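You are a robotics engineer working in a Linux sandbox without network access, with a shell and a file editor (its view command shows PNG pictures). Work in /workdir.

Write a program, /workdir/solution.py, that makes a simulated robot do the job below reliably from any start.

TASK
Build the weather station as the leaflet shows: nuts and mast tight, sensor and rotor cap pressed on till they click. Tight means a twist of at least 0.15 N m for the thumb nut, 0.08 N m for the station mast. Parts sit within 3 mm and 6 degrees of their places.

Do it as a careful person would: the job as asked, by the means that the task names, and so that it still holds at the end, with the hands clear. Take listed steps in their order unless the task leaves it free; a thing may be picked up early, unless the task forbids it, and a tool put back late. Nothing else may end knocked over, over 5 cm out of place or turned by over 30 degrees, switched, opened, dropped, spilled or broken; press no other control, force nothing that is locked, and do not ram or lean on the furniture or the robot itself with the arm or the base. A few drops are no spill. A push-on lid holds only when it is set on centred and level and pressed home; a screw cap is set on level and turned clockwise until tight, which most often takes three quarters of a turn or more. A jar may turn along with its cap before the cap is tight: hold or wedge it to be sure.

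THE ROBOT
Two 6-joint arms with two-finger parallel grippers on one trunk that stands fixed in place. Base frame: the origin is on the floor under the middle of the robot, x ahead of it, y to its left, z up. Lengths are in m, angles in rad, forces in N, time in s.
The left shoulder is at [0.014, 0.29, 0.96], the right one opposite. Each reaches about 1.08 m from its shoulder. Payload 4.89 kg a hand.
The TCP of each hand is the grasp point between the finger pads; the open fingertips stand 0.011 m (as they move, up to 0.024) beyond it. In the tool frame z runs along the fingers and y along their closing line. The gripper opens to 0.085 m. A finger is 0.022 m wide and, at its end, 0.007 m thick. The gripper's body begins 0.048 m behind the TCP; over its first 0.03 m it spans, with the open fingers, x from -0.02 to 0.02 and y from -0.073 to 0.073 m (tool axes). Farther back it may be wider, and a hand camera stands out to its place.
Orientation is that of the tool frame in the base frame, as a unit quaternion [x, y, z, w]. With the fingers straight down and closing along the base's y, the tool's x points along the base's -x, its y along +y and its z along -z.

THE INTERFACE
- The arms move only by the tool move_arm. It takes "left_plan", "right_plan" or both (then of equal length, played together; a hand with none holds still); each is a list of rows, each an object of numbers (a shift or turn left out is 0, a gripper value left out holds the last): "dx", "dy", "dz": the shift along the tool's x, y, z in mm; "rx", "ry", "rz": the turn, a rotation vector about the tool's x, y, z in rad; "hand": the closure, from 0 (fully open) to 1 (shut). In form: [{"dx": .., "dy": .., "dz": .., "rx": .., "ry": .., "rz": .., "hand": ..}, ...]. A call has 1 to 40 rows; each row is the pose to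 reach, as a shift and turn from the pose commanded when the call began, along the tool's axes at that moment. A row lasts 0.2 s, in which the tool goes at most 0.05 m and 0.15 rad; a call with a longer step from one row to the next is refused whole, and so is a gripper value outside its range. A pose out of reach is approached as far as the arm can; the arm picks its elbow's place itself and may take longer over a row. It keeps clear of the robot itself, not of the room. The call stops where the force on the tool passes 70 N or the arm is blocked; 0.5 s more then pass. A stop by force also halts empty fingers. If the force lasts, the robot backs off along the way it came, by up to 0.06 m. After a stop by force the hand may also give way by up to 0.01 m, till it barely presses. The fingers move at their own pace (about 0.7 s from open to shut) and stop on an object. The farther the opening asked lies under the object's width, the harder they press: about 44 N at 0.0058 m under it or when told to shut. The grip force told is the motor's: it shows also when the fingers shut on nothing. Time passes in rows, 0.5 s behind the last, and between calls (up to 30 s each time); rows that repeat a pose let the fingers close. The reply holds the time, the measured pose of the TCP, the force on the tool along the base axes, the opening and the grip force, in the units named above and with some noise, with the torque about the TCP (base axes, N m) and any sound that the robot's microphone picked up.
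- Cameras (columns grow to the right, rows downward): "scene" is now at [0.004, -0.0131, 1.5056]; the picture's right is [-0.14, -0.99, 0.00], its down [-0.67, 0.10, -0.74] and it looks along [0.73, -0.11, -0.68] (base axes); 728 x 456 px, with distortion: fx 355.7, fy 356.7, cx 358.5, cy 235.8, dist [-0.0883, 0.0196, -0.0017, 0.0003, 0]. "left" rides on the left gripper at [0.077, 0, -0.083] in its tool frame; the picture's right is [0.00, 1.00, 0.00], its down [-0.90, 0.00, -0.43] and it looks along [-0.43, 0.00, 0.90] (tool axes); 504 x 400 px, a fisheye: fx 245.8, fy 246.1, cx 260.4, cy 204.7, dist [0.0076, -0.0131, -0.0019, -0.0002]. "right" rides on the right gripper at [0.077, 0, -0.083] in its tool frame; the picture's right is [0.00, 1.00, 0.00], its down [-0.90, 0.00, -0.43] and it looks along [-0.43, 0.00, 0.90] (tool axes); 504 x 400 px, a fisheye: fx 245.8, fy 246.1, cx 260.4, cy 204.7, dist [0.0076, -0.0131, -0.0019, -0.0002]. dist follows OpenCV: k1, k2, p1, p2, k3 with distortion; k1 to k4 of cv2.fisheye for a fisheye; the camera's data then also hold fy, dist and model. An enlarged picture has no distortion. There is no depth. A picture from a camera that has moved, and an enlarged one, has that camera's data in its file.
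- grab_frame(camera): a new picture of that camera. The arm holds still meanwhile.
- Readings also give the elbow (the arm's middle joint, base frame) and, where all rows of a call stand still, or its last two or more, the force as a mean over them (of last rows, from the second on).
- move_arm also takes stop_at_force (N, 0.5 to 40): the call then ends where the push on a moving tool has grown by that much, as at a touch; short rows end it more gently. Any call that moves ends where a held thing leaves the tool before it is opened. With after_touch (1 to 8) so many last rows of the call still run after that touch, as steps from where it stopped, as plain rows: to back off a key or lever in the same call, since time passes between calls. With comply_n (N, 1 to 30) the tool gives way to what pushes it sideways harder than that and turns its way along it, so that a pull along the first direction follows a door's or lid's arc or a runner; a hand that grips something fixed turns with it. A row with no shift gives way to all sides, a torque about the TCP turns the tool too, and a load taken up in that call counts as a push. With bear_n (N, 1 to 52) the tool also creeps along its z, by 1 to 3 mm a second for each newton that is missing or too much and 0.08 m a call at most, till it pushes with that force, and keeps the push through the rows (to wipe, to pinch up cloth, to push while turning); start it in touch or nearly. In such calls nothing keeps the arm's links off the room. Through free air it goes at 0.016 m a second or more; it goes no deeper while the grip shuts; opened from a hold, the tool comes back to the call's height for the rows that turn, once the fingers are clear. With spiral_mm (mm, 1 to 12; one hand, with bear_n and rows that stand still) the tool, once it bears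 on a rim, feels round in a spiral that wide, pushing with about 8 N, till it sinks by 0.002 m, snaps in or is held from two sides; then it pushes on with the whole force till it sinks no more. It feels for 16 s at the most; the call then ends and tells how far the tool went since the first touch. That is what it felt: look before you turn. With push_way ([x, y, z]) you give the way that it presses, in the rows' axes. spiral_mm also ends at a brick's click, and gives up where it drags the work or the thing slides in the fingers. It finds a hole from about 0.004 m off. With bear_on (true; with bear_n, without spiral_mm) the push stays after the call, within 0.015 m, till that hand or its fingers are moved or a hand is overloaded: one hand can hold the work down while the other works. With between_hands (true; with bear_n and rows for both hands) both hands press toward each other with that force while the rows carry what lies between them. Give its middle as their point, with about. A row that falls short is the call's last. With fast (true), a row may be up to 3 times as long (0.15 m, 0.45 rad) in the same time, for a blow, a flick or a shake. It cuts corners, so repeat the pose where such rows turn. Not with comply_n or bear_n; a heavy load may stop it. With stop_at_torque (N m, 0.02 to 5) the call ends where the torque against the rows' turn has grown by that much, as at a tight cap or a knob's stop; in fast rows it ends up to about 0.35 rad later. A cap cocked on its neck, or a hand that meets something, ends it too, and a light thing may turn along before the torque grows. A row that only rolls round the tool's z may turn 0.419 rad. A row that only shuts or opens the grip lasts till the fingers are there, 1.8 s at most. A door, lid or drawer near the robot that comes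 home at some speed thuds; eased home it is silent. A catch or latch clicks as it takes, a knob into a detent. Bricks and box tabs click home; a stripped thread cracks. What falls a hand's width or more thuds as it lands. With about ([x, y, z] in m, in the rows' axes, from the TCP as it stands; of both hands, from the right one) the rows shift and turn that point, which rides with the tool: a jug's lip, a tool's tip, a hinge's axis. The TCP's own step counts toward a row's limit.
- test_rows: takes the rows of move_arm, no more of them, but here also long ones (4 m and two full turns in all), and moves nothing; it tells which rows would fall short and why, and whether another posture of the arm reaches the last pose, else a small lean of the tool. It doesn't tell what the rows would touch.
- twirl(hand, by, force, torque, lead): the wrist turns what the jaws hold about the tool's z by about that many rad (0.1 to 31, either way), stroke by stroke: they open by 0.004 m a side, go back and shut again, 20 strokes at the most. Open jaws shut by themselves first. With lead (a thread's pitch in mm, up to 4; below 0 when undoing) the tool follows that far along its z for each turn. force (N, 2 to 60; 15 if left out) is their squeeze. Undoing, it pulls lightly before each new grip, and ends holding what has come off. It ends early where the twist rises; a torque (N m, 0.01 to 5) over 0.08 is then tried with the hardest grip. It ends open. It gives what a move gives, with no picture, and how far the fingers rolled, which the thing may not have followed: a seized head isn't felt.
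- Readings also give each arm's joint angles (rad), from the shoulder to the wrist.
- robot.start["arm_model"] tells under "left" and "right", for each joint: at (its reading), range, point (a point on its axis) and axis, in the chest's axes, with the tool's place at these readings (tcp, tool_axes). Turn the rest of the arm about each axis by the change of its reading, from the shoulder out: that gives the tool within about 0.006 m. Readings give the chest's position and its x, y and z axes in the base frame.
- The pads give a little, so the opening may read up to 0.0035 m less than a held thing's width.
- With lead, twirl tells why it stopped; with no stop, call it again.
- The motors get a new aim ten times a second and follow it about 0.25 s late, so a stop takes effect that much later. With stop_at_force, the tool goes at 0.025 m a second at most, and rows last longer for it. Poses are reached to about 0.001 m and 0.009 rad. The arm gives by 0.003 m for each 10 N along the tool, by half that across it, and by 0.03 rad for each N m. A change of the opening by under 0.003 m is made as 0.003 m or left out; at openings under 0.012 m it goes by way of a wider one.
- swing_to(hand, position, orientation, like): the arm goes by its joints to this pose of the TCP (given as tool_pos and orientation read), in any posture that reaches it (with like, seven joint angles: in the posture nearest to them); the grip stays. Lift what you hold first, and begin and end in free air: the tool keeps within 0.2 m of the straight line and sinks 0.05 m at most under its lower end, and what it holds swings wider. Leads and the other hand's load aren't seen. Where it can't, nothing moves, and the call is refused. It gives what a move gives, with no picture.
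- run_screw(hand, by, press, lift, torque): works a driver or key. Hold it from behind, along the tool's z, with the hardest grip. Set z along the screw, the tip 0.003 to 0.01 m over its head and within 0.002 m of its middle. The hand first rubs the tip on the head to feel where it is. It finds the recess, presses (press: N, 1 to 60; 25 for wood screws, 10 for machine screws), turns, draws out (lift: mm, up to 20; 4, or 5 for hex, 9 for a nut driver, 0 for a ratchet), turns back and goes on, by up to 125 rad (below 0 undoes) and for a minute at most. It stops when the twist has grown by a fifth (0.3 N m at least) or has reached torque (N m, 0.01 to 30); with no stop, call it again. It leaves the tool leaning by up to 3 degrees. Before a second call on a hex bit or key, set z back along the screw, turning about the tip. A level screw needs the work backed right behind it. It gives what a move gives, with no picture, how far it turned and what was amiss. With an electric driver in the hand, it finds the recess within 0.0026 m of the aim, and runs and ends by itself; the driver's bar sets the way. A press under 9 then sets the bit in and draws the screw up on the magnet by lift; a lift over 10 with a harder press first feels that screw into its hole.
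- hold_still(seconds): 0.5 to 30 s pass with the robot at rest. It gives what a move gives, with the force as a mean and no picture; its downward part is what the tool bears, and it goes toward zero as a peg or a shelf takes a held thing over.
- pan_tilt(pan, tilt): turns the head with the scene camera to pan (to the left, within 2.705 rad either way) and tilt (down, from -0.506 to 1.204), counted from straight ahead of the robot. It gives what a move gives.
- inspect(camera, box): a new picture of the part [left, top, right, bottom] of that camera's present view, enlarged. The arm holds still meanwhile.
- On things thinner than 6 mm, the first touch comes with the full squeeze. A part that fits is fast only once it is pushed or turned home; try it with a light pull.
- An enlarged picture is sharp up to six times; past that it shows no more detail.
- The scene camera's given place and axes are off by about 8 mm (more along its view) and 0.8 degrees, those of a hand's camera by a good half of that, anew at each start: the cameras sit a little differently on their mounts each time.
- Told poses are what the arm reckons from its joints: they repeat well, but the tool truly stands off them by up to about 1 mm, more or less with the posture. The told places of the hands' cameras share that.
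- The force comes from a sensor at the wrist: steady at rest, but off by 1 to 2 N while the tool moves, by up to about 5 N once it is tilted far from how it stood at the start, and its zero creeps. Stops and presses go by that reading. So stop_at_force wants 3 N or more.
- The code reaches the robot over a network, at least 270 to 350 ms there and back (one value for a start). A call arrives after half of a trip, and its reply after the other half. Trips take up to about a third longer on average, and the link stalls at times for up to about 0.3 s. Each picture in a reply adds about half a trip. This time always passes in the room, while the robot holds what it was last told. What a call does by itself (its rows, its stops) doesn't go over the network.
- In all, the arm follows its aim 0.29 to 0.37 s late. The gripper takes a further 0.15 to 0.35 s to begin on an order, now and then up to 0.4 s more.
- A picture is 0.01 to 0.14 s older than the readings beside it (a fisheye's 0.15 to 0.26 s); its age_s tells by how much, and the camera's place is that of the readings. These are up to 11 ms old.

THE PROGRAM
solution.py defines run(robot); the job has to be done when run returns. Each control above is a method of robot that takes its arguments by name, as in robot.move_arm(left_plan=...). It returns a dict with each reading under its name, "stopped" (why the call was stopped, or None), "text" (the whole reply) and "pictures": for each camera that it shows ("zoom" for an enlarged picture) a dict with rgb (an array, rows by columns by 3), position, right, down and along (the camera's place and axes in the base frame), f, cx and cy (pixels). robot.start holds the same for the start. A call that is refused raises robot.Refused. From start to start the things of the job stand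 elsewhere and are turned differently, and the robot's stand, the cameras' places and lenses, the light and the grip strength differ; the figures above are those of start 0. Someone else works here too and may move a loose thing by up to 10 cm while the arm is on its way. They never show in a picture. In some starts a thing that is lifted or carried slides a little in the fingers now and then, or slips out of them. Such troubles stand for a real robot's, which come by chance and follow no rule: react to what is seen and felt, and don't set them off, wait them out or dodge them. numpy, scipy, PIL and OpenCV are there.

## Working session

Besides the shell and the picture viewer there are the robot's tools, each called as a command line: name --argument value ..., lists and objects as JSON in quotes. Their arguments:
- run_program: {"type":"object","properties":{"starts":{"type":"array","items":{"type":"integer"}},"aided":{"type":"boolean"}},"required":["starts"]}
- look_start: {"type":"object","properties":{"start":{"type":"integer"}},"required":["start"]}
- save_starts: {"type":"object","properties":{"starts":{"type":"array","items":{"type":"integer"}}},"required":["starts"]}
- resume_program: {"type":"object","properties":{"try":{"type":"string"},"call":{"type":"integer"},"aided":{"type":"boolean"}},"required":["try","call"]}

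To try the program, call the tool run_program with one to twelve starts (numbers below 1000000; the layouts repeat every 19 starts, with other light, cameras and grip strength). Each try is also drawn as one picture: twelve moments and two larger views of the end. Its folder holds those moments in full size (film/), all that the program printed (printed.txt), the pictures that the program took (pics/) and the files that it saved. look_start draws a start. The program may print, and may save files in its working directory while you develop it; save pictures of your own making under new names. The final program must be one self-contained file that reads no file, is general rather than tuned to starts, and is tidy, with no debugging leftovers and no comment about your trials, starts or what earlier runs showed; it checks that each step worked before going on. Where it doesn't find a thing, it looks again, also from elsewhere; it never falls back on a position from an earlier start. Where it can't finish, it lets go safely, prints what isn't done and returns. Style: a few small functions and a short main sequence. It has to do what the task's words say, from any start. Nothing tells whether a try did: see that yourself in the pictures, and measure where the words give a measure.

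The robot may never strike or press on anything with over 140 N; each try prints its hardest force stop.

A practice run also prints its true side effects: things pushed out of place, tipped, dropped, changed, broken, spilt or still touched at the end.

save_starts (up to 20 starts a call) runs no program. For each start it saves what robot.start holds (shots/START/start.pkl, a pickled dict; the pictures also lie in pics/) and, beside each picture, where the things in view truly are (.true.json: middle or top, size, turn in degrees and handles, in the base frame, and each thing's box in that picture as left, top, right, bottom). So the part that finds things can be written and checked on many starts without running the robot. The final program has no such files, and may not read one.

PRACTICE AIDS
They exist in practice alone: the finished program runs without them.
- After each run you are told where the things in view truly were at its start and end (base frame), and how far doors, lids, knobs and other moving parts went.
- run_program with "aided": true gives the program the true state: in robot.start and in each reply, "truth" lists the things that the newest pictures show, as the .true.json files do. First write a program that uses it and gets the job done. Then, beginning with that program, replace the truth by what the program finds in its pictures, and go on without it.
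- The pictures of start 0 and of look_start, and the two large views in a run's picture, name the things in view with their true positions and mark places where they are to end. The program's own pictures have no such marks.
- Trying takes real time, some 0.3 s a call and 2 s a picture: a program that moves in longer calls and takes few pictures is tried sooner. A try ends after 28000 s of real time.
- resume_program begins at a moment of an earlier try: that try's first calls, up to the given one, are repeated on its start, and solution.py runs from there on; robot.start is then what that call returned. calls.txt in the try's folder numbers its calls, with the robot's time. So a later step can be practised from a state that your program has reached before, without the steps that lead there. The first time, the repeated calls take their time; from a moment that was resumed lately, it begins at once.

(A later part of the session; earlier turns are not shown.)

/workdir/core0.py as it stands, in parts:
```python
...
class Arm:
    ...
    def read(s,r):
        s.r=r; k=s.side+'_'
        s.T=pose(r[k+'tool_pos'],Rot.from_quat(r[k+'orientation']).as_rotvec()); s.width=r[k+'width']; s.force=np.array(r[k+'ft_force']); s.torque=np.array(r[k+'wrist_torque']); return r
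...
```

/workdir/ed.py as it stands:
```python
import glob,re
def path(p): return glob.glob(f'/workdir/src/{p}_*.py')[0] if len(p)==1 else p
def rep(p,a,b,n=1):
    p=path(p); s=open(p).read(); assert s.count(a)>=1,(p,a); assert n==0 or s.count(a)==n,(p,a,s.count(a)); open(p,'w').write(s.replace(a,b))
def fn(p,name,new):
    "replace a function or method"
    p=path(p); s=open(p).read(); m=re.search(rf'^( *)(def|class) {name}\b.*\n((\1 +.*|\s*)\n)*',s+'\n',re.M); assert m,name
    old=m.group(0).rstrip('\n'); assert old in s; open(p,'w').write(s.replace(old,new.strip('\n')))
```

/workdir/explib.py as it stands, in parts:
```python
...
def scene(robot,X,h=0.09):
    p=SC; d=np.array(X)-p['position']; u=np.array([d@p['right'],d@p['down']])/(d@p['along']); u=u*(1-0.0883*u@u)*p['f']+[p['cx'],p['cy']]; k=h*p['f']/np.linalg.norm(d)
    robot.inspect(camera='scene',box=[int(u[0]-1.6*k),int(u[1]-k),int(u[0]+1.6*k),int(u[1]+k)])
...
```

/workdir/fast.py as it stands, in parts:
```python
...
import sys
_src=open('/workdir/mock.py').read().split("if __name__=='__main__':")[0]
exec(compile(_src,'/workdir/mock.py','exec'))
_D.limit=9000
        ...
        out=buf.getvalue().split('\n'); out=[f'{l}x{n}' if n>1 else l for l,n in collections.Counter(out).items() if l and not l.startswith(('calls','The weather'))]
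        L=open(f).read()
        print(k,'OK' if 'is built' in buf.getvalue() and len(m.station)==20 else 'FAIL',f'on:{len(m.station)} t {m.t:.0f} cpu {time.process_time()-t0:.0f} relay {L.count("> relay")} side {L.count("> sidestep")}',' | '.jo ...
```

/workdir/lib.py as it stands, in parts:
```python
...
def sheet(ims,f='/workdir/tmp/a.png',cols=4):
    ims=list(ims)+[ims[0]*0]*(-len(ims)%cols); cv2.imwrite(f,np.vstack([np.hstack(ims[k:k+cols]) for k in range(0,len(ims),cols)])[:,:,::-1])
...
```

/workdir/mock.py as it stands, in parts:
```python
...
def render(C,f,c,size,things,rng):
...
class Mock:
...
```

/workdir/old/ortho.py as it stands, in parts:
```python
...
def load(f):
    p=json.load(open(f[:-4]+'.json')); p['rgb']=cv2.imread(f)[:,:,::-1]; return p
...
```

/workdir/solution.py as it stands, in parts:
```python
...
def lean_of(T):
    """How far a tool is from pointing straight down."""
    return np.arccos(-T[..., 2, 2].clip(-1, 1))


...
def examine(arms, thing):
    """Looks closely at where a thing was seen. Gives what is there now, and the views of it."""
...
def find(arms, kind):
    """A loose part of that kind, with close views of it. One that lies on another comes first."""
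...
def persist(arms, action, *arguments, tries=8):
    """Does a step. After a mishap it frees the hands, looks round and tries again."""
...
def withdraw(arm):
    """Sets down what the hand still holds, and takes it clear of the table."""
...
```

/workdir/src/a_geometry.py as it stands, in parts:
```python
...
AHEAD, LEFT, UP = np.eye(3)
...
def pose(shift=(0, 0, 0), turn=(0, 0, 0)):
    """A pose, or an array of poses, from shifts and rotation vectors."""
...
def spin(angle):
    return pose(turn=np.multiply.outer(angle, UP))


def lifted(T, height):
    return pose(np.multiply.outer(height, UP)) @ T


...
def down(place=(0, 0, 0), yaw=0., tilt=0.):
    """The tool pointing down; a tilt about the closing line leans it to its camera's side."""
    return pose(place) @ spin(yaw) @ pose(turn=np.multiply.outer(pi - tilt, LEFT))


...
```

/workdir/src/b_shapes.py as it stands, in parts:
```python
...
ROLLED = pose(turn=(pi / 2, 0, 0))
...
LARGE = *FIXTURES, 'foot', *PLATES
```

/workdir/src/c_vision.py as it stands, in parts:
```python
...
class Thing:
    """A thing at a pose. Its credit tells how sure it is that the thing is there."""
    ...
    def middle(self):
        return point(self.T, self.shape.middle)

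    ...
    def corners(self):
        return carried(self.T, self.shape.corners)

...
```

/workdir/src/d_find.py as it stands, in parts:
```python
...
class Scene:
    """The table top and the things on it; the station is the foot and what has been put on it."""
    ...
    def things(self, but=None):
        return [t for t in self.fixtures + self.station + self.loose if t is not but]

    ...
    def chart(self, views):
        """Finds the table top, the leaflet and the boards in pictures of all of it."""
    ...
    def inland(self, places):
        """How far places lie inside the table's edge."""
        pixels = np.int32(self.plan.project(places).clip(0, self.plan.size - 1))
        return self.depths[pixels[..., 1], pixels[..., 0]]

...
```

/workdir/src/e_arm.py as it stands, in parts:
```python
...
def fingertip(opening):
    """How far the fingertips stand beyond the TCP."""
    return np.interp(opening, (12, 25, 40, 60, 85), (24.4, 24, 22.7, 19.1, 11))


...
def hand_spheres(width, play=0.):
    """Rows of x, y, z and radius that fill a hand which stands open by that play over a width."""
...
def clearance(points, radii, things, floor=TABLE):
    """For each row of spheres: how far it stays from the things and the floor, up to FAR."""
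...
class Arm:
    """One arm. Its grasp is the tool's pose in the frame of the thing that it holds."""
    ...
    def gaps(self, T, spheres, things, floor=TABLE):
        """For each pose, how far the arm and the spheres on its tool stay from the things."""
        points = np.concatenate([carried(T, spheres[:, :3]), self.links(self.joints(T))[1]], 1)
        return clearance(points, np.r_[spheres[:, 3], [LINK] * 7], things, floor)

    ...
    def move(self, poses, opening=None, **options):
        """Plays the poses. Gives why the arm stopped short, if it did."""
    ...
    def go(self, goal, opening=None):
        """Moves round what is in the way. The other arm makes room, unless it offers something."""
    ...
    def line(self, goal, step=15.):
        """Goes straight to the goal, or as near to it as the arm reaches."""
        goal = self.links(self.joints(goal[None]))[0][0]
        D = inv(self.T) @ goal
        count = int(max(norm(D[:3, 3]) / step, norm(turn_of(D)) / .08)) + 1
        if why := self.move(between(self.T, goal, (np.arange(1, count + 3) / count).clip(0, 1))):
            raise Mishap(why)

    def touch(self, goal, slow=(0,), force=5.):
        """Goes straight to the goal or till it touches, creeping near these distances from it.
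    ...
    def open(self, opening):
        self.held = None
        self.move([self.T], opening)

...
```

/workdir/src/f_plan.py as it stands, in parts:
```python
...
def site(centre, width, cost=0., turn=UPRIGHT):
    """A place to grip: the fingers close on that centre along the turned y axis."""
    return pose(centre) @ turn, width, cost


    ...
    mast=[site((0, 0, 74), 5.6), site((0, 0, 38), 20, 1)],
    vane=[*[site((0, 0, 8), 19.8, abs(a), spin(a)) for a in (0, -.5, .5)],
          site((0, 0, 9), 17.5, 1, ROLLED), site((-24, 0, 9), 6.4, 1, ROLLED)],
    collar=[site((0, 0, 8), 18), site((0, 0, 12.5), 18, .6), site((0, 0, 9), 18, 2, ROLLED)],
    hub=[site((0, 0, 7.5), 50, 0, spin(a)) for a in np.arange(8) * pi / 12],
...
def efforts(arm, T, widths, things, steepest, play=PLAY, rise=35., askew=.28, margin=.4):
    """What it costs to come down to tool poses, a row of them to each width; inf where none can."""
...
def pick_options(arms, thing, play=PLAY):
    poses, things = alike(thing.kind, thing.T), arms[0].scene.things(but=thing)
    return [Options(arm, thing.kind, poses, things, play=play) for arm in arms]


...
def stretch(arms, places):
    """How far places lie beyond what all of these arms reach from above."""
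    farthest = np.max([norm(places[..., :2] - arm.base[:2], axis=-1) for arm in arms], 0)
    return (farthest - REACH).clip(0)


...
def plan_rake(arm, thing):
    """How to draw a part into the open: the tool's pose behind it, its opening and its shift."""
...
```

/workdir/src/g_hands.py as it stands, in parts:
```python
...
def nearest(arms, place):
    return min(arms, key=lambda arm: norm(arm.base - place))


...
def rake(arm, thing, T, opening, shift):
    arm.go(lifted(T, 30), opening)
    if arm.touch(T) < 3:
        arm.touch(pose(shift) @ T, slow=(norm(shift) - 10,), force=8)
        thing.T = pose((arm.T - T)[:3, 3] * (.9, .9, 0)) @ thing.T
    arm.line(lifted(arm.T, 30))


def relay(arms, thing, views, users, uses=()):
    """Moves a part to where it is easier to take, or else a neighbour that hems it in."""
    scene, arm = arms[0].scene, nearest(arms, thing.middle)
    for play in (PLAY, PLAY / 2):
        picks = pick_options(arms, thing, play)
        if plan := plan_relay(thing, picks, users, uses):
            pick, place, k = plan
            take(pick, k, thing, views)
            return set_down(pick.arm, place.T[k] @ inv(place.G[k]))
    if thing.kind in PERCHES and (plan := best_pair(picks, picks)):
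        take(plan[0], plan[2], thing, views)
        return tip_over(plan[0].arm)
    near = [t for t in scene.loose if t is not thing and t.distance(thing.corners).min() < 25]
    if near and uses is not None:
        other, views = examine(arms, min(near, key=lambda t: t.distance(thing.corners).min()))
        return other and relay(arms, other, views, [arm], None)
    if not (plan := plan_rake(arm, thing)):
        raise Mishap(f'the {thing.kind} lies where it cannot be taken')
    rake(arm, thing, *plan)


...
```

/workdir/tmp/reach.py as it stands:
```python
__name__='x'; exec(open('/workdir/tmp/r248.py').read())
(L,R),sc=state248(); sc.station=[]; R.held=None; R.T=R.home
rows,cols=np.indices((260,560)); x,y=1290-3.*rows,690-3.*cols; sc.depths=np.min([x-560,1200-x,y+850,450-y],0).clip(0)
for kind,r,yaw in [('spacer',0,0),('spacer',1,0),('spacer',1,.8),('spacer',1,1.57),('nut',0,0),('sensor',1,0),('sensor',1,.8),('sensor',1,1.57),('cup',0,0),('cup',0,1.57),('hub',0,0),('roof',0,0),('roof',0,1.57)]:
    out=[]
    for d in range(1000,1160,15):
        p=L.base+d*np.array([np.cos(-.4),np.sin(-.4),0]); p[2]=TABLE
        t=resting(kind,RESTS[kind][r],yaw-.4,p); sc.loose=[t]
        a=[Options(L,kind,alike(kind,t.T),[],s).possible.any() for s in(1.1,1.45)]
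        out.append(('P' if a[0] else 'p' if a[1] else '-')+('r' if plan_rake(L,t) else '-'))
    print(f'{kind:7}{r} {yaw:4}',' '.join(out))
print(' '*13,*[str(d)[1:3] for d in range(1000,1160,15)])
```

```bash
cd /workdir && grep -n -A60 -m1 "> mount  vane" tmp/fast/85.txt | sed 's/<__main__[^>]*>//g' | grep -v -E "check_grasp|examine|move_arm" | cut -c1-190; grep -B6 -A2 "HIT" tmp/fast/{70,73}.txt | sed 's/<__main__[^>]*>//g' | cut -c1-200
```

```text
379: 302 1077.1 1022.5 > mount  vane#14 02:13:37
380- 302 1077.1 1022.5   > look_over  vane#14
381- 303 1080.8 1022.5   < look_over -> False
382- 303 1080.8 1022.5   > bring  vane#14
383- 303 1080.8 1022.5     > find  vane
386- 305 1087.2 1022.6     < find -> (vane(912.4,-314.3,0.0 up1.00 c1.30) ( ))
387- 305 1087.2 1022.7     = best_pair (left:0 right:0) (left:123 right:88) -> None
388- 305 1087.2 1022.7     = plan_handover  vane(912.4,-314.3,0.0 up1.00 c1.30) left:0 right:88 -> None
389- 305 1087.2 1022.8     = plan_handover  vane(912.4,-314.3,0.0 up1.00 c1.30) right:0 left:123 -> None
390- 305 1087.2 1022.8     > relay  vane(912.4,-314.3,0.0 up1.00 c1.30) ( ) (right) (left:123 right:88)
391- 305 1087.2 1023.6       = plan_relay vane(912.4,-314.3,0.0 up1.00 c1.30) (left:0 right:0) (right) (left:123 right:88) -> None
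392- 305 1087.2 1024.5       = plan_relay vane(912.4,-314.3,0.0 up1.00 c1.30) (left:0 right:0) (right) (left:123 right:88) -> None
393- 305 1087.2 1024.5       = best_pair (left:0 right:0) (left:0 right:0) -> None
394- 305 1087.2 1025.6       = plan_rake right vane(912.4,-314.3,0.0 up1.00 c1.30) -> ([1001.1,-346.3,26.4 lean0.50] 45.00 [-55.0, 22.0, -0.0])
395- 305 1087.2 1025.6       > rake right vane(912.4,-314.3,0.0 up1.00 c1.30) [1001.1,-346.3,26.4 lean0.50] 45.00 [-55.0, 22.0, -0.0]
397- 307 1093.8 1025.8         = touch right [1001.1,-346.3,26.4 lean0.50] -> 0.10
398- 307 1093.8 1026.3         MOCK HIT {'hand hits rotor_board[8.0, -26.0, 18.0, 4.0]'}
400- 308 1098.7 1026.3         = touch right [946.0,-324.3,26.4 lean0.50] -> 0.07
401- 309 1100.6 1026.3     > find  vane
404- 311 1107.2 1026.4     < find -> (vane(912.4,-314.3,0.0 up1.00 c1.30) ( ))
405- 311 1107.2 1026.5     = best_pair (left:0 right:0) (left:123 right:88) -> None
406- 311 1107.2 1026.5     = plan_handover  vane(912.4,-314.3,0.0 up1.00 c1.30) left:0 right:88 -> None
407- 311 1107.2 1026.5     = plan_handover  vane(912.4,-314.3,0.0 up1.00 c1.30) right:0 left:123 -> None
408- 311 1107.2 1026.5     > relay  vane(912.4,-314.3,0.0 up1.00 c1.30) ( ) (right) (left:123 right:88)
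409- 311 1107.2 1027.4       = plan_relay vane(912.4,-314.3,0.0 up1.00 c1.30) (left:0 right:0) (right) (left:123 right:88) -> None
410- 311 1107.2 1028.3       = plan_relay vane(912.4,-314.3,0.0 up1.00 c1.30) (left:0 right:0) (right) (left:123 right:88) -> None
411- 311 1107.2 1028.3       = best_pair (left:0 right:0) (left:0 right:0) -> None
412- 311 1107.2 1029.4       = plan_rake right vane(912.4,-314.3,0.0 up1.00 c1.30) -> ([1001.1,-346.3,26.4 lean0.50] 45.00 [-55.0, 22.0, -0.0])
413- 311 1107.2 1029.4       > rake right vane(912.4,-314.3,0.0 up1.00 c1.30) [1001.1,-346.3,26.4 lean0.50] 45.00 [-55.0, 22.0, -0.0]
415- 313 1112.8 1029.6         = touch right [1001.1,-346.3,26.4 lean0.50] -> 0.06
416- 313 1112.8 1030.0         MOCK HIT {'hand hits rotor_board[8.0, -26.0, 18.0, 4.0]'}
418- 314 1117.7 1030.0         = touch right [946.0,-324.3,26.4 lean0.50] -> 0.07
419- 315 1119.6 1030.1     > find  vane
422- 317 1126.2 1030.2     < find -> (vane(912.4,-314.3,0.0 up1.00 c1.30) ( ))
423- 317 1126.2 1030.3     = best_pair (left:0 right:0) (left:123 right:88) -> None
424- 317 1126.2 1030.3     = plan_handover  vane(912.4,-314.3,0.0 up1.00 c1.30) left:0 right:88 -> None
425- 317 1126.2 1030.3     = plan_handover  vane(912.4,-314.3,0.0 up1.00 c1.30) right:0 left:123 -> None
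426- 317 1126.2 1030.3     > relay  vane(912.4,-314.3,0.0 up1.00 c1.30) ( ) (right) (left:123 right:88)
427- 317 1126.2 1031.2       = plan_relay vane(912.4,-314.3,0.0 up1.00 c1.30) (left:0 right:0) (right) (left:123 right:88) -> None
428- 317 1126.2 1032.1       = plan_relay vane(912.4,-314.3,0.0 up1.00 c1.30) (left:0 right:0) (right) (left:123 right:88) -> None
429- 317 1126.2 1032.1       = best_pair (left:0 right:0) (left:0 right:0) -> None
430- 317 1126.2 1033.2       = plan_rake right vane(912.4,-314.3,0.0 up1.00 c1.30) -> ([1001.1,-346.3,26.4 lean0.50] 45.00 [-55.0, 22.0, -0.0])
431- 317 1126.2 1033.2       > rake right vane(912.4,-314.3,0.0 up1.00 c1.30) [1001.1,-346.3,26.4 lean0.50] 45.00 [-55.0, 22.0, -0.0]
433- 319 1131.8 1033.4         = touch right [1001.1,-346.3,26.4 lean0.50] -> 0.05
434- 319 1131.8 1033.9         MOCK HIT {'hand hits rotor_board[8.0, -26.0, 18.0, 4.0]'}
436- 320 1136.7 1033.9         = touch right [946.0,-324.3,26.4 lean0.50] -> 0.11
437- 321 1138.6 1033.9     > find  vane
tmp/fast/70.txt-  62  186.5 418.3         = touch right [647.1,35.7,29.0 lean0.52] -> 0.01
tmp/fast/70.txt-  64  189.7 418.4       > set_down right [635.0,105.0,1.0 lean3.14]
tmp/fast/70.txt-  65  194.8 418.5         > check_grasp right
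tmp/fast/70.txt-  65  194.8 418.5         < check_grasp -> 
tmp/fast/70.txt-  67  198.8 418.6           [move_arm right {'stop_at_force': 5.0}] z=21.1 w=15.2 F=[0, 0, 0] force
tmp/fast/70.txt-  67  198.8 418.6         = touch right [624.4,123.2,16.1 lean1.05] -> 5.00
tmp/fast/70.txt:  67  198.8 418.6         MOCK HIT {'hand hits table'}
tmp/fast/70.txt-  69  201.8 418.6     > find  sensor
tmp/fast/70.txt-  69  201.8 418.6       > examine  sensor(635.0,105.0,0.0 up1.00 c1.30)
--
tmp/fast/73.txt-  42  130.0 534.2     > find  sensor
tmp/fast/73.txt-  42  130.0 534.2       > examine  sensor(631.2,6.5,7.9 up0.00 c1.30)
tmp/fast/73.txt-  45  142.3 534.4       < examine -> (sensor(631.2,6.5,7.9 up0.00 c1.30) ( ))
tmp/fast/73.txt-  45  142.3 534.4     < find -> (sensor(631.2,6.5,7.9 up0.00 c1.30) ( ))
tmp/fast/73.txt-  45  142.3 535.6     = best_pair (left:151 right:151) (left:94 right:94) -> (right:151 right:94 154)
tmp/fast/73.txt-  45  142.3 535.6     > take right:151 154 sensor(631.2,6.5,7.9 up0.00 c1.30) ( )
tmp/fast/73.txt:  46  147.2 535.9       MOCK HIT {'hand hits foot[-8.0, -16.0, 20.0, 4.0]'}
tmp/fast/73.txt-  49  157.2 536.0         [move_arm right {'stop_at_force': 5.0}] z=24.2 w=26.0 F=[0, 0, 0] 
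tmp/fast/73.txt-  49  157.2 536.0       = touch right [626.0,37.2,24.1 lean1.05] -> 0.11
```

```bash
cd /workdir && grep -c "> rake" runs/02[3-9]_*/log.txt runs/030_*/log.txt | grep -v ":0"; sleep 570; cat tmp/f0.txt tmp/f1.txt | wc -l
```

```text
runs/028_start204/log.txt:1
runs/030_start240/log.txt:1
runs/030_start242/log.txt:1
94
```

```bash
cd /workdir && cat tmp/f0.txt tmp/f1.txt | cut -c1-330 | grep -E "FAIL|\[|side [1-9]|way|cannot|could not|reach|view" ; cat tmp/f0.txt tmp/f1.txt | wc -l; for r in 028_start204 030_start240 030_start242; do grep -B6 -A14 "> rake" runs/$r/log.txt | grep -v settle | cut -c1-170; echo; done; grep -c "> rake" tmp/fast/*.txt | grep -v ":0" | tr '\n' ' '
```

```text
15 OK on:20 t 1536 cpu 42 relay 3 side 0 the mast slipped. | the vane slipped. ["HIT {'mast hits cup'}"]
30 FAIL on:13 t 1197 cpu 52 relay 10 side 0 the vane slipped. | the vane lies where it cannot be taken.x7 | Not finished: the vane lies where it cannot be taken. Not yet put on: vane, collar, hub, cup, cup, cup, cap. 
49 FAIL on:6 t 611 cpu 82 relay 10 side 0 the louvre lies where it cannot be taken.x8 | Not finished: the louvre lies where it cannot be taken. Not yet put on: louvre, spacer, spacer, roof, nut, nut, mast, vane, collar, hub, cup, cup, cup, cap. 
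51 OK on:20 t 1672 cpu 48 relay 6 side 0 the louvre slipped. | the collar slipped. | the hub slipped.x2 ["HIT {'louvre hits louvre'}", "HIT {'louvre hits cap'}"]
52 FAIL on:6 t 563 cpu 52 relay 11 side 0 the louvre lies where it cannot be taken.x8 | Not finished: the louvre lies where it cannot be taken. Not yet put on: louvre, spacer, spacer, roof, nut, nut, mast, vane, collar, hub, cup, cup, cup, cap. 
70 OK on:20 t 1498 cpu 44 relay 4 side 0  ["HIT {'hand hits table'}"]
73 OK on:20 t 1372 cpu 31 relay 0 side 0  ["HIT {'hand hits foot[-8.0, -16.0, 20.0, 4.0]'}"]
76 OK on:20 t 1423 cpu 39 relay 2 side 0  ['grip off centre vane 1.7']
85 FAIL on:13 t 1905 cpu 144 relay 35 side 0 the vane could not be brought to its seat.x8 | Not finished: the vane could not be brought to its seat. Not yet put on: vane, collar, hub, cup, cup, cup, cap. ["HIT {'hand hits rotor_board[8.0, -26.0, 18.0, 4.0]'}"]
108 OK on:20 t 1561 cpu 48 relay 4 side 0 the louvre slipped. | the nut slipped. ["HIT {'louvre hits cup'}"]
120
 197  510.4  45.8     = plan_handover  louvre(978.2,-72.0,0.3 up1.00 c1.39) left:0 right:360 -> None
 197  510.4  45.8     = plan_handover  louvre(978.2,-72.0,0.3 up1.00 c1.39) right:0 left:272 -> None
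 197  510.4  45.8     > relay  louvre(978.2,-72.0,0.3 up1.00 c1.39) (v195 v197) (right) (left:272 right:360)
 197  510.4  48.0       = plan_relay louvre(978.2,-72.0,0.3 up1.00 c1.39) (left:0 right:0) (right) (left:272 right:360) -> None
 197  510.4  49.9       = plan_relay louvre(978.2,-72.0,0.3 up1.00 c1.39) (left:0 right:0) (right) (left:272 right:360) -> None
 197  510.4  50.1       = plan_rake right louvre(978.2,-72.0,0.3 up1.00 c1.39) -> ([1025.7,-54.0,26.1 lean0.70] 45.00 [-155.0, -58.8, -0.0])
 197  510.4  50.1       > rake right louvre(978.2,-72.0,0.3 up1.00 c1.39) [1025.7,-54.0,26.1 lean0.70] 45.00 [-155.0, -58.8, -0.0]
 200  527.6  50.1           [move_arm right {'stop_at_force': 5.0}] z=26.2 w=45.2 F=[1.2, 0.1, 0.5] 
 200  527.6  50.1         = touch right [1025.7,-54.0,26.1 lean0.70] -> 0.45
 201  536.7  50.2           [move_arm right {'stop_at_force': 8}] z=25.5 w=45.2 F=[1.0, 0.7, 1.9] 
 202  538.0  50.2           [move_arm right {'stop_at_force': 8}] z=26.3 w=45.2 F=[1.4, -0.2, 1.2] 
 202  538.0  50.2         = touch right [870.7,-112.8,26.1 lean0.70] -> 0.73
 203  540.0  50.2     > find  louvre
 203  540.0  50.2       > examine  louvre(838.2,-125.3,0.3 up1.00 c1.39)
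 207  548.4  51.2           locate +louvre(846.3,-125.0,0.2 up1.00 c1.21) -louvre(838.2,-125.3,0.3 up1.00 c1.39)
 207  548.4  51.2       < examine -> (louvre(846.3,-125.0,0.2 up1.00 c1.21) (v205 v207))
 207  548.4  51.2     < find -> (louvre(846.3,-125.0,0.2 up1.00 c1.21) (v205 v207))
 207  548.4  52.2     = best_pair (left:44 right:158) (left:272 right:360) -> (right:158 right:360 372)
 207  548.4  52.2     > take right:158 372 louvre(846.3,-125.0,0.2 up1.00 c1.21) (v205 v207)

 606 1861.2 114.1     = plan_handover  cup(892.4,173.5,7.1 up-0.01 c1.29) right:0 left:1 -> None
 606 1861.2 114.1     > relay  cup(892.4,173.5,7.1 up-0.01 c1.29) (v604 v606)  (left:1 right:2)
 606 1861.2 116.3       = plan_relay cup(892.4,173.5,7.1 up-0.01 c1.29) (left:0 right:0)  (left:1 right:2) -> None
 606 1861.2 118.5       = plan_relay cup(892.4,173.5,7.1 up-0.01 c1.29) (left:0 right:0)  (left:1 right:2) -> None
 606 1861.2 118.5       = best_pair (left:0 right:0) (left:0 right:0) -> None
 606 1861.2 120.4       = plan_rake left cup(892.4,173.5,7.1 up-0.01 c1.29) -> ([879.5,101.2,26.7 lean0.00] 12.00 [13.3, 52.3, -0.0])
 606 1861.2 120.4       > rake left cup(892.4,173.5,7.1 up-0.01 c1.29) [879.5,101.2,26.7 lean0.00] 12.00 [13.3, 52.3, -0.0]
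 609 1880.5 120.4           [move_arm left {'stop_at_force': 5.0}] z=26.1 w=12.3 F=[-0.3, -0.3, 0.3] 
 609 1880.5 120.4         = touch left [879.5,101.2,26.7 lean0.00] -> 0.78
 610 1885.2 120.4           [move_arm left {'stop_at_force': 8}] z=27.7 w=12.3 F=[-0.3, -0.5, -0.6] 
 610 1885.2 120.4         = touch left [892.7,153.5,26.7 lean0.00] -> 1.15
 611 1887.2 120.4     > find  cup
 611 1887.2 120.4       > examine  cup(904.0,220.3,7.1 up-0.01 c1.29)
 615 1893.4 122.6           locate +cup(902.2,218.5,7.3 up-0.00 c1.39) -cup(904.0,220.3,7.1 up-0.01 c1.29)
 615 1893.4 122.6       < examine -> (cup(902.2,218.5,7.3 up-0.00 c1.39) (v613 v615))
 615 1893.4 122.6     < find -> (cup(902.2,218.5,7.3 up-0.00 c1.39) (v613 v615))

 210  539.3  52.9     = plan_handover  louvre(978.9,-72.9,0.2 up1.00 c1.23) left:0 right:360 -> None
 210  539.3  52.9     = plan_handover  louvre(978.9,-72.9,0.2 up1.00 c1.23) right:0 left:272 -> None
 210  539.3  52.9     > relay  louvre(978.9,-72.9,0.2 up1.00 c1.23) (v208 v210) (right) (left:272 right:360)
 210  539.3  54.7       = plan_relay louvre(978.9,-72.9,0.2 up1.00 c1.23) (left:0 right:0) (right) (left:272 right:360) -> None
 210  539.3  56.4       = plan_relay louvre(978.9,-72.9,0.2 up1.00 c1.23) (left:0 right:0) (right) (left:272 right:360) -> None
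 210  539.3  56.6       = plan_rake right louvre(978.9,-72.9,0.2 up1.00 c1.23) -> ([1026.2,-55.1,26.0 lean0.70] 45.00 [-155.1, -58.6, -0.0])
 210  539.3  56.6       > rake right louvre(978.9,-72.9,0.2 up1.00 c1.23) [1026.2,-55.1,26.0 lean0.70] 45.00 [-155.1, -58.6, -0.0]
 213  555.2  56.6           [move_arm right {'stop_at_force': 5.0}] z=26.2 w=45.1 F=[0.0, 0.0, 1.2] 
 213  555.2  56.6         = touch right [1026.2,-55.1,26.0 lean0.70] -> 0.37
 214  564.2  56.6           [move_arm right {'stop_at_force': 8}] z=25.7 w=45.1 F=[-0.3, 0.1, 0.6] 
 215  565.6  56.6           [move_arm right {'stop_at_force': 8}] z=26.7 w=45.6 F=[0.1, -0.1, 2.2] 
 215  565.6  56.6         = touch right [871.1,-113.6,26.0 lean0.70] -> 0.82
 216  567.6  56.6     > find  louvre
 216  567.6  56.6       > examine  louvre(839.2,-126.0,0.2 up1.00 c1.23)
 220  575.9  57.6           locate +louvre(848.8,-126.5,0.0 up1.00 c1.22) -louvre(839.2,-126.0,0.2 up1.00 c1.23)
 220  575.9  57.6       < examine -> (louvre(848.8,-126.5,0.0 up1.00 c1.22) (v218 v220))
 220  575.9  57.6     < find -> (louvre(848.8,-126.5,0.0 up1.00 c1.22) (v218 v220))
 220  575.9  58.6     = best_pair (left:44 right:140) (left:272 right:360) -> (right:140 right:360 372)
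 220  575.9  58.6     > take right:140 372 louvre(848.8,-126.5,0.0 up1.00 c1.22) (v218 v220)

tmp/fast/114.txt:1 tmp/fast/118.txt:2 tmp/fast/119.txt:1 tmp/fast/15.txt:1 tmp/fast/19.txt:1 tmp/fast/25.txt:1 tmp/fast/30.txt:2 tmp/fast/38.txt:1 tmp/fast/41.txt:1 tmp/fast/43.txt:1 tmp/fast/49.txt:2 tmp/fast/5.txt:1 tmp/fast/7.txt:3 tmp/fast/78.txt:1 tmp/fast/81.txt:1 tmp/fast/82.txt:1 tmp/fast/85.txt:32 tmp/fast/96.txt:1 tmp/fast/99.txt:2 
```

```bash
cd /workdir && python - <<'E'
s=open('fast.py').read()
s=s.replace("        L=open(f).read()\n","        L=open(f).read()\n        if 'is built' not in buf.getvalue(): pickle.dump([[(t.kind,t.T) for t in g] for g in(_D.scene.fixtures,_D.scene.station,_D.scene.loose)],open(f[:-3]+'pkl','wb'))\n")
s=s.replace("if __name__=='__main__':\n    for k in (range","""def load(k):
    global m
    m=Mock(k); sc=Scene(); arms=[Arm(m,n,sc) for n in('left','right')]; arms[0].other,arms[1].other=arms[::-1]; sc.chart([])
    sc.fixtures,sc.station,sc.loose=[[Thing(*t) for t in g] for g in pickle.load(open(f'/workdir/tmp/fast/{k}.pkl','rb'))]; sc.site=sc.station[0].T[:3,3]
    for a in arms: a.T=a.home
    _D.log=open('/dev/null','w'); return arms,sc
def top(sc,c,half=250):
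    C=pose((c[0],c[1],2700))@np.array([[0,-1,0,0],[-1,0,0,0],[0,0,-1,0],[0,0,0,1.]])
    return render(C,250*1960/half,np.array([250,250.]),np.array([500,500]),sc.things(),np.random.default_rng(0))
if __name__=='__main__':
    for k in (range""")
open('fast.py','w').write(s)
E
export OMP_NUM_THREADS=1; (python fast.py 85 30 > tmp/g0.txt 2>&1 &); python fast.py 52 49 | cut -c1-100; sleep 50; cut -c1-100 tmp/g0.txt; for k in 30 49 52; do grep -m1 -B9 "cannot be taken" tmp/fast/$k.txt | sed 's/<__main__[^>]*>//g' | grep -E "> relay|rake"| cut -c1-170; done
```

```text
52 FAIL on:6 t 563 cpu 56 relay 11 side 0 the louvre lies where it cannot be taken.x8 | Not finished
49 FAIL on:6 t 611 cpu 78 relay 10 side 0 the louvre lies where it cannot be taken.x8 | Not finished
85 FAIL on:13 t 1905 cpu 161 relay 35 side 0 the vane could not be brought to its seat.x8 | Not fini
 144  426.7  83.7     > relay  louvre(944.7,153.0,0.0 up1.00 c1.30) ( ) (left) (left:698 right:698)
 144  426.7  89.4       = plan_rake left louvre(944.7,153.0,0.0 up1.00 c1.30) -> None
 169  481.9  25.6     > relay  louvre(1011.3,-154.0,0.0 up1.00 c1.30) ( ) (right) (left:698 right:646)
 169  481.9  29.0       = plan_rake right louvre(1011.3,-154.0,0.0 up1.00 c1.30) -> None
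```

```bash
cd /workdir && sleep 20; cat tmp/g0.txt | cut -c1-100; cat > tmp/show.py <<'E'
import sys; A=sys.argv[1:]; __name__='x'
exec(open('/workdir/fast.py').read())
ims=[]
for a in A:
    k,kind=a.split(':'); arms,sc=load(int(k)); t=[t for t in sc.loose if t.kind==kind][0]
    print(k,_s(t),[round(norm((t.middle-a.base)[:2])) for a in arms]); ims.append(top(sc,t.middle,200))
sheet(ims,cols=min(4,len(ims)))
E
python tmp/show.py 30:vane 85:vane 49:louvre 52:louvre
```

```text
85 FAIL on:13 t 1905 cpu 161 relay 35 side 0 the vane could not be brought to its seat.x8 | Not fini
30 FAIL on:13 t 1197 cpu 59 relay 10 side 0 the vane slipped. | the vane lies where it cannot be tak
30 vane(791.1,-339.1,0.0 up1.00) [1063, 749]
85 vane(862.9,-294.5,0.0 up1.00) [1087, 826]
49 louvre(944.7,153.0,0.0 up1.00) [924, 1054]
52 louvre(1011.3,-154.0,0.0 up1.00) [1111, 988]
```

View /workdir/tmp/a.png

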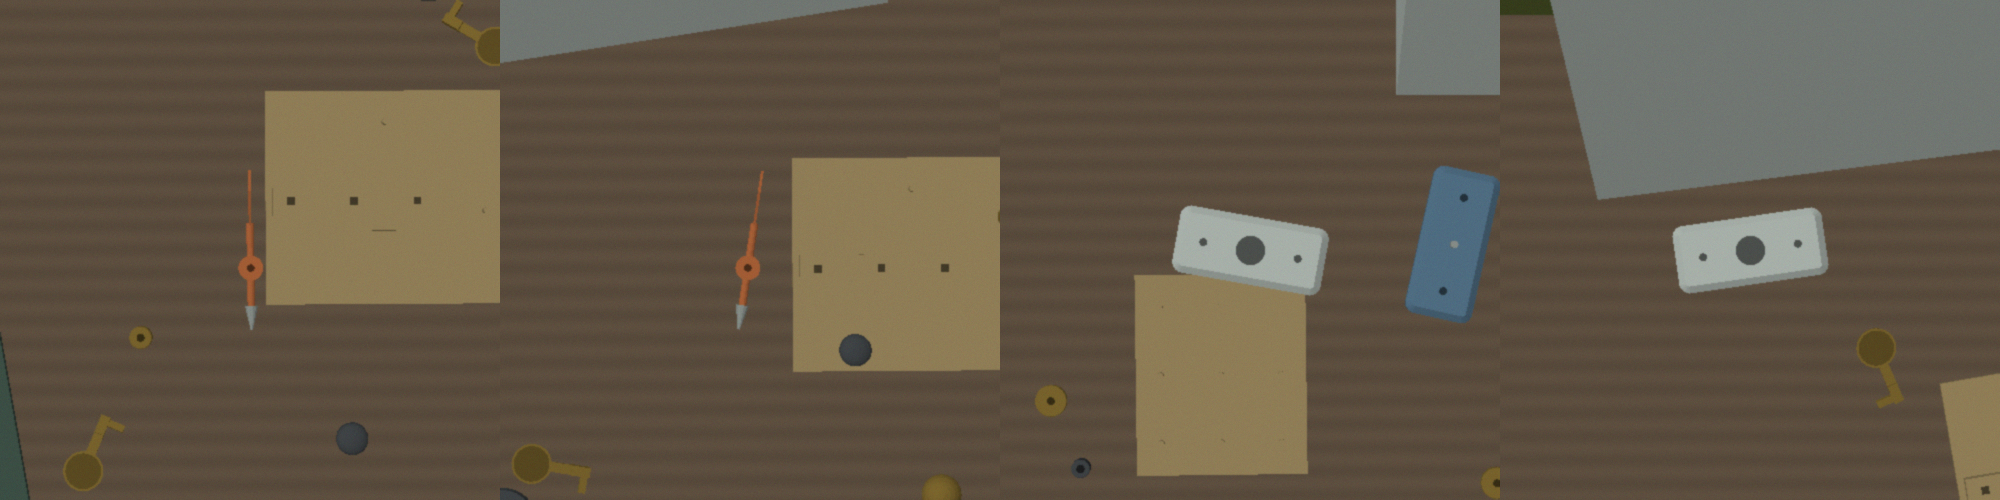

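```bash
cd /workdir && python - <<'E'
from ed import *
rep('f',"""    vane=[*[site((0, 0, 8), 19.8, abs(a), spin(a)) for a in (0, -.5, .5)],
          site((0, 0, 9), 17.5, 1, ROLLED), site((-24, 0, 9), 6.4, 1, ROLLED)],""",
"""    vane=[*[site((0, 0, 8), 19.8, abs(a), spin(a)) for a in (0, -.5, .5)],
          site((0, 0, 9), 17.5, 1, ROLLED), site((-24, 0, 9), 6.4, 1, ROLLED),
          site((0, 0, 13.5), 19.8, 4), *[site((x, 0, 9), 6.4, 5) for x in (-24, 22)]],""")
fn('f','plan_rake','''def plan_rake(arm, thing, on_top):
    """How to draw a part into the open, with the fingers behind it or pressed on top of it.

    Gives the tool's pose, its opening and its shift.
    """
    things, out, plans = arm.scene.things(but=thing), thing.middle - arm.base, []
    bottom, top = np.sort(thing.corners[:, 2])[[0, -1]]
    opening = 0. if on_top else 45. if thing.kind in LARGE else 12.
    lengths = np.arange(10, 180, 10)
    for turn, tilt in itertools.product(np.linspace(-1.5, 1.5, 13), (0, .3, .5, .7, .9)):
        yaw = np.arctan2(out[1], out[0]) + turn
        way, slack = spin(yaw)[:3, 0], 0 if on_top else 4 + (top - bottom) * np.tan(tilt)
        behind = thing.middle + way * (((thing.corners - thing.middle) @ way).max() + slack)
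        tip = np.r_[thing.middle[:2], top] if on_top else np.r_[behind[:2], bottom + 2]
        T = down(tip, yaw, tilt) @ pose((-11, 0, -fingertip(opening))) @ spin(np.array([0, pi]))
        cost = efforts(arm, T[None], np.array([opening]), things, 1, play=0)[0]
        if np.isfinite(cost.min()):
            T, strokes = T[cost.argmin()], np.outer(lengths, -way)
            shifts = np.outer((lengths - slack).clip(0), -way)
            room = clearance(thing.corners + 15 * UP + shifts[:, None], 0, things)
            free = (clearance(thing.corners + 2 * UP + shifts[:, None], 0, things) > 1) & (
                arm.gaps(pose(strokes) @ T, hand_spheres(opening), things) > 0) & (
                arm.scene.inland(thing.middle + shifts) > thing.shape.radius + 30)
            cost = (cost.min() + stretch([arm], thing.middle + shifts) / 10 - room / 3
                    + abs(lengths - slack - 50) / 50)
            plans += [(cost[k], T, opening, strokes[k])
                      for k in np.flatnonzero(np.cumprod(free) * (lengths > slack + 5))]
    return min(plans, key=lambda plan: plan[0])[1:] if plans else None
''')
fn('g','rake','''def rake(arm, thing, T, opening, stroke):
    """Draws a part along the table: from behind with open fingers, by its top with shut ones."""
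    arm.go(lifted(T, 30), opening)
    if not opening:
        arm.touch(lifted(T, -12), slow=(6, 12))
        poses = pose(np.outer(np.linspace(0, 1, 25), stroke)) @ arm.T
        arm.move(poses, bear_n=5, push_way=(-arm.T[2, :3]).tolist())
    elif arm.touch(T) < 3:
        arm.touch(pose(stroke) @ T, slow=(norm(stroke) - 10,), force=8)
    thing.T = pose((arm.T - T)[:3, 3] * (.9, .9, 0)) @ thing.T
    arm.line(lifted(arm.T, 30))
''')
rep('g',"if not (plan := plan_rake(arm, thing)):","if not (plan := plan_rake(arm, thing, False) or plan_rake(arm, thing, True)):")
E
grep -n "def rake" -A12 src/g_hands.py; cat > tmp/q.py <<'E'
__name__='x'; import sys; A=sys.argv[1:]
exec(open('/workdir/fast.py').read())
for a in A:
    k,kind=a.split(':'); arms,sc=load(int(k)); t=[t for t in sc.loose if t.kind==kind][0]; arm=nearest(arms,t.middle)
    print(k,_s(t),_s(pick_options(arms,t)),_s(pick_options(arms,t,5)),_s(plan_rake(arm,t,False)),_s(plan_rake(arm,t,True)))
E
OMP_NUM_THREADS=1 python tmp/q.py 30:vane 85:vane 49:louvre 52:louvre; sed -i "s/('r' if plan_rake(L,t) else '-')/('r' if plan_rake(L,t,False) else 't' if plan_rake(L,t,True) else '-')/" tmp/reach.py; OMP_NUM_THREADS=1 python tmp/reach.py
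```

```text
194:def rake(arm, thing, T, opening, stroke):
195-    """Draws a part along the table: from behind with open fingers, by its top with shut ones."""
196-    arm.go(lifted(T, 30), opening)
197-    if not opening:
198-        arm.touch(lifted(T, -12), slow=(6, 12))
199-        poses = pose(np.outer(np.linspace(0, 1, 25), stroke)) @ arm.T
200-        arm.move(poses, bear_n=5, push_way=(-arm.T[2, :3]).tolist())
201-    elif arm.touch(T) < 3:
202-        arm.touch(pose(stroke) @ T, slow=(norm(stroke) - 10,), force=8)
203-    thing.T = pose((arm.T - T)[:3, 3] * (.9, .9, 0)) @ thing.T
204-    arm.line(lifted(arm.T, 30))
205-
206-
30 vane(791.1,-339.1,0.0 up1.00) (left:0 right:6) (left:0 right:6) ([883.0,-330.3,26.4 lean0.00] 12.00 [-9.9, -1.1, -0.0]) ([816.0,-340.4,52.4 lean0.00] 0.00 [-49.5, 7.1, -0.0])
85 vane(862.9,-294.5,0.0 up1.00) (left:0 right:91) (left:0 right:91) ([954.8,-304.4,26.4 lean0.00] 12.00 [-49.8, 5.0, -0.0]) ([887.7,-297.7,52.4 lean0.00] 0.00 [-49.8, 5.0, -0.0])
49 louvre(944.7,153.0,0.0 up1.00) (left:0 right:0) (left:0 right:0) None None
52 louvre(1011.3,-154.0,0.0 up1.00) (left:0 right:0) (left:0 right:0) None ([1009.3,-154.0,40.7 lean0.50] 0.00 [-160.0, -3.6, -0.0])
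spacer 0    0 Pr Pr Pr Pt Pt -t -- -- -- -- --
spacer 1    0 Pr Pr Pr Pt Pt -t -- -- -- -- --
spacer 1  0.8 Pr Pr -r -t -t -t -- -- -- -- --
spacer 1 1.57 Pr Pr Pr Pt Pt -t -- -- -- -- --
nut    0    0 Pr Pr Pt Pt Pt -t -- -- -- -- --
sensor 1    0 Pr Pr Pt Pt Pt Pt -- -- -- -- --
sensor 1  0.8 Pr Pr -t -t -t -t -- -- -- -- --
sensor 1 1.57 Pr Pr Pr Pt Pt -t -- -- -- -- --
cup    0    0 Pr Pt Pt Pt -t -t -- -- -- -- --
cup    0 1.57 Pr Pr -t -t -t -t -- -- -- -- --
hub    0    0 Pr Pr Pt Pt Pt -t -- -- -- -- --
roof   0    0 Pt Pt Pt Pt Pt Pt P- P- -- -- --
roof   0 1.57 Pr Pt Pt Pt Pt -t -- -- -- -- --
              00 01 03 04 06 07 09 10 12 13 15
```

```bash
cd /workdir && cat src/[a-z]_*.py > solution.py && cat >> solution.py <<'E'


def run(robot):
    scene = Scene()
    arms = left, right = [Arm(robot, name, scene) for name in ('left', 'right')]
    left.other, right.other = right, left
    persist(arms, survey, tries=3)
    scene.site = np.array([1100., -50, 740])
    plain = efforts
    for kind, least in (('louvre', .45), ('sensor', .85), ('sensor', .45), ('spacer', .85), ('cup', .65), ('roof', .65)):
        try:
            thing, views = find(arms, kind)
            arm, before = nearest(arms, thing.middle), thing.middle
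            globals()['efforts'] = lambda arm, T, *a, **k: np.where(lean_of(T) > least, plain(arm, T, *a, **k), np.inf)
            plan = plan_rake(arm, thing, True)
            globals()['efforts'] = plain
            if not plan:
                print(kind, 'no plan'); continue
            rake(arm, thing, *plan)
            after = examine(arms, thing)[0]
            print(kind, before.round(), 'up', round(thing.T[2, 2], 2), 'lean', round(lean_of(plan[0]), 2), 'stroke', plan[2].round(), 'moved', after and ((after.middle - before).round(), round(after.T[2, 2], 2)))
        except (Mishap, Unfinished) as e:
            print(kind, repr(e))
    for arm in arms:
        withdraw(arm)
E
cat dev.py >> solution.py; python -m py_compile solution.py
```

```text
(no output)
```

run_program --starts '[14,18]' --aided true

```text
start 14: the program ran to its end; ended at 385 s after 131 calls; force stops 0; side effects: none; picture: runs/032_start14/film.png
truly, at the start (base frame, m): station foot middle [0.839, -0.07, 0.802], turned 83.0 degrees; shield louvre middle [0.673, 0.037, 0.747], turned -98.0 degrees; shield louvre middle [0.979, -0.072, 0.747], turned 95.0 degrees; shield roof middle [1.067, 0.1, 0.753], turned -70.0 degrees; shield spacer middle [0.811, 0.068, 0.748], turned -169.0 degrees; shield spacer middle [0.93, 0.065, 0.748], turned -53.0 degrees; shield spacer middle [0.744, 0.024, 0.748], turned 172.0 degrees; shield spacer middle [0.873, 0.073, 0.748], turned -22.0 degrees; shield spacer middle [0.831, 0.186, 0.756], turned 152.0 degrees; shield spacer middle [0.734, -0.061, 0.748], turned 48.0 degrees; wind vane middle [0.973, -0.229, 0.754], turned 115.0 degrees; spindle collar middle [0.733, -0.253, 0.749], turned 17.0 degrees; rotor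 hub middle [0.689, -0.187, 0.748], turned -128.0 degrees; wind cup middle [0.857, -0.291, 0.747], turned -164.0 degrees; wind cup middle [0.649, -0.375, 0.748], turned 82.0 degrees; wind cup middle [0.772, -0.215, 0.747], turned -91.0 degrees
truly, at the end (base frame, m): station foot middle [0.839, -0.07, 0.802], turned 83.0 degrees; shield louvre middle [0.673, 0.037, 0.747], turned -98.0 degrees; shield louvre middle [0.949, -0.131, 0.747], turned 94.0 degrees; shield roof middle [0.931, 0.185, 0.753], turned -70.0 degrees; shield spacer middle [0.811, 0.068, 0.748], turned -169.0 degrees; shield spacer middle [0.897, 0.136, 0.748], turned -50.0 degrees; shield spacer middle [0.744, 0.024, 0.748], turned 172.0 degrees; shield spacer middle [0.873, 0.073, 0.748], turned -22.0 degrees; shield spacer middle [0.831, 0.188, 0.756], turned 152.0 degrees; shield spacer middle [0.734, -0.061, 0.748], turned 48.0 degrees; wind vane middle [0.975, -0.243, 0.754], turned 128.0 degrees; spindle collar middle [0.733, -0.253, 0.749], turned 17.0 degrees; rotor hub middle [0.689, -0.187, 0.748], turned -128.0 degrees; wind cup middle [0.824, -0.291, 0.747], turned -170.0 degrees; wind cup middle [0.649, -0.375, 0.748], turned 82.0 degrees; wind cup middle [0.772, -0.215, 0.747], turned -91.0 degrees
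louvre [978. -73. 747.] up 1.0 lean 0.5 stroke [-31. -63.  -0.] moved (array([-30., -58.,  -0.]), np.float64(1.0))
sensor [872. 161. 756.] up 0.0 lean 0.9 stroke [-1. 60. -0.] moved (array([11., 14., -3.]), np.float64(0.25))
sensor no plan
spacer [929.  63. 749.] up 1.0 lean 0.9 stroke [-33.  73.  -0.] moved (array([-33.,  71.,   0.]), np.float64(1.0))
cup [ 856. -291.  747.] up 0.02 lean 0.7 stroke [-50.   4.  -0.] moved (array([-34.,  -0.,   0.]), np.float64(0.01))
roof [1066.   99.  753.] up 1.0 lean 0.9 stroke [-136.   85.   -0.] moved (array([-136.,   85.,    0.]), np.float64(1.0))
calls 131 t 385 cpu 45 mem 266

start 18: the program ran to its end; ended at 411 s after 139 calls; force stops 0; side effects: none; picture: runs/032_start18/film.png
truly, at the start (base frame, m): station foot middle [0.919, -0.241, 0.802], turned 160.0 degrees; shield louvre middle [0.644, 0.259, 0.747], turned -99.0 degrees; shield louvre middle [0.724, -0.216, 0.747], turned 102.0 degrees; shield roof middle [0.941, 0.036, 0.753], turned 4.0 degrees; shield spacer middle [0.768, 0.267, 0.748], turned -77.0 degrees; shield spacer middle [0.792, -0.211, 0.748], turned -17.0 degrees; shield spacer middle [0.652, 0.016, 0.748], turned -150.0 degrees; shield spacer middle [0.746, 0.162, 0.756], turned 14.0 degrees; shield spacer middle [0.822, -0.04, 0.748], turned -111.0 degrees; shield spacer middle [1.047, 0.057, 0.748], turned -132.0 degrees; wind vane middle [0.901, -0.537, 0.76], turned -176.0 degrees; spindle collar middle [0.773, -0.313, 0.749], turned -136.0 degrees; rotor hub middle [0.945, -0.385, 0.748], turned -151.0 degrees; wind cup middle [0.955, -0.472, 0.748], turned 39.0 degrees; wind cup middle [0.861, -0.671, 0.747], turned 27.0 degrees; wind cup middle [0.975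, -0.605, 0.747], turned 92.0 degrees
truly, at the end (base frame, m): station foot middle [0.919, -0.241, 0.802], turned 160.0 degrees; shield louvre middle [0.644, 0.259, 0.747], turned -99.0 degrees; shield louvre middle [0.65, -0.248, 0.747], turned 102.0 degrees; shield roof middle [0.793, 0.023, 0.753], turned 4.0 degrees; shield spacer middle [0.768, 0.267, 0.748], turned -77.0 degrees; shield spacer middle [0.792, -0.211, 0.748], turned -17.0 degrees; shield spacer middle [0.652, 0.016, 0.748], turned -150.0 degrees; shield spacer middle [0.742, 0.164, 0.756], turned 17.0 degrees; shield spacer middle [0.822, -0.04, 0.748], turned -111.0 degrees; shield spacer middle [1.023, 0.084, 0.748], turned -125.0 degrees; wind vane middle [0.901, -0.537, 0.76], turned -176.0 degrees; spindle collar middle [0.773, -0.313, 0.749], turned -136.0 degrees; rotor hub middle [0.945, -0.385, 0.748], turned -151.0 degrees; wind cup middle [0.956, -0.472, 0.748], turned 37.0 degrees; wind cup middle [0.861, -0.671, 0.747], turned 27.0 degrees; wind cup middle [0.975, -0.605, 0.747], turned 92.0 degrees
louvre [ 723. -216.  747.] up 1.0 lean 0.5 stroke [-25. -43.  -0.] moved (array([-74., -31.,  -0.]), np.float64(1.0))
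sensor [ 849. -100.  748.] up -0.0 lean 0.9 stroke [-40. -30.  -0.] moved (array([-7., -1.,  0.]), np.float64(-0.0))
sensor [ 842. -101.  748.] up -0.04 lean 0.5 stroke [-50.  -7.  -0.] moved (array([-7., -2.,  0.]), np.float64(0.0))
spacer [1047.   56.  748.] up 1.0 lean 0.9 stroke [-112.  128.   -0.] moved (array([-25.,  28.,   1.]), np.float64(1.0))
cup [ 955. -471.  748.] up 0.23 lean 0.7 stroke [-25.  16.  -0.] moved (array([ 1., -1.,  0.]), np.float64(0.25))
roof [941.  35. 753.] up 1.0 lean 0.7 stroke [-149.  -13.   -0.] moved (array([-148.,  -13.,    0.]), np.float64(1.0))
calls 139 t 411 cpu 50 mem 266
```

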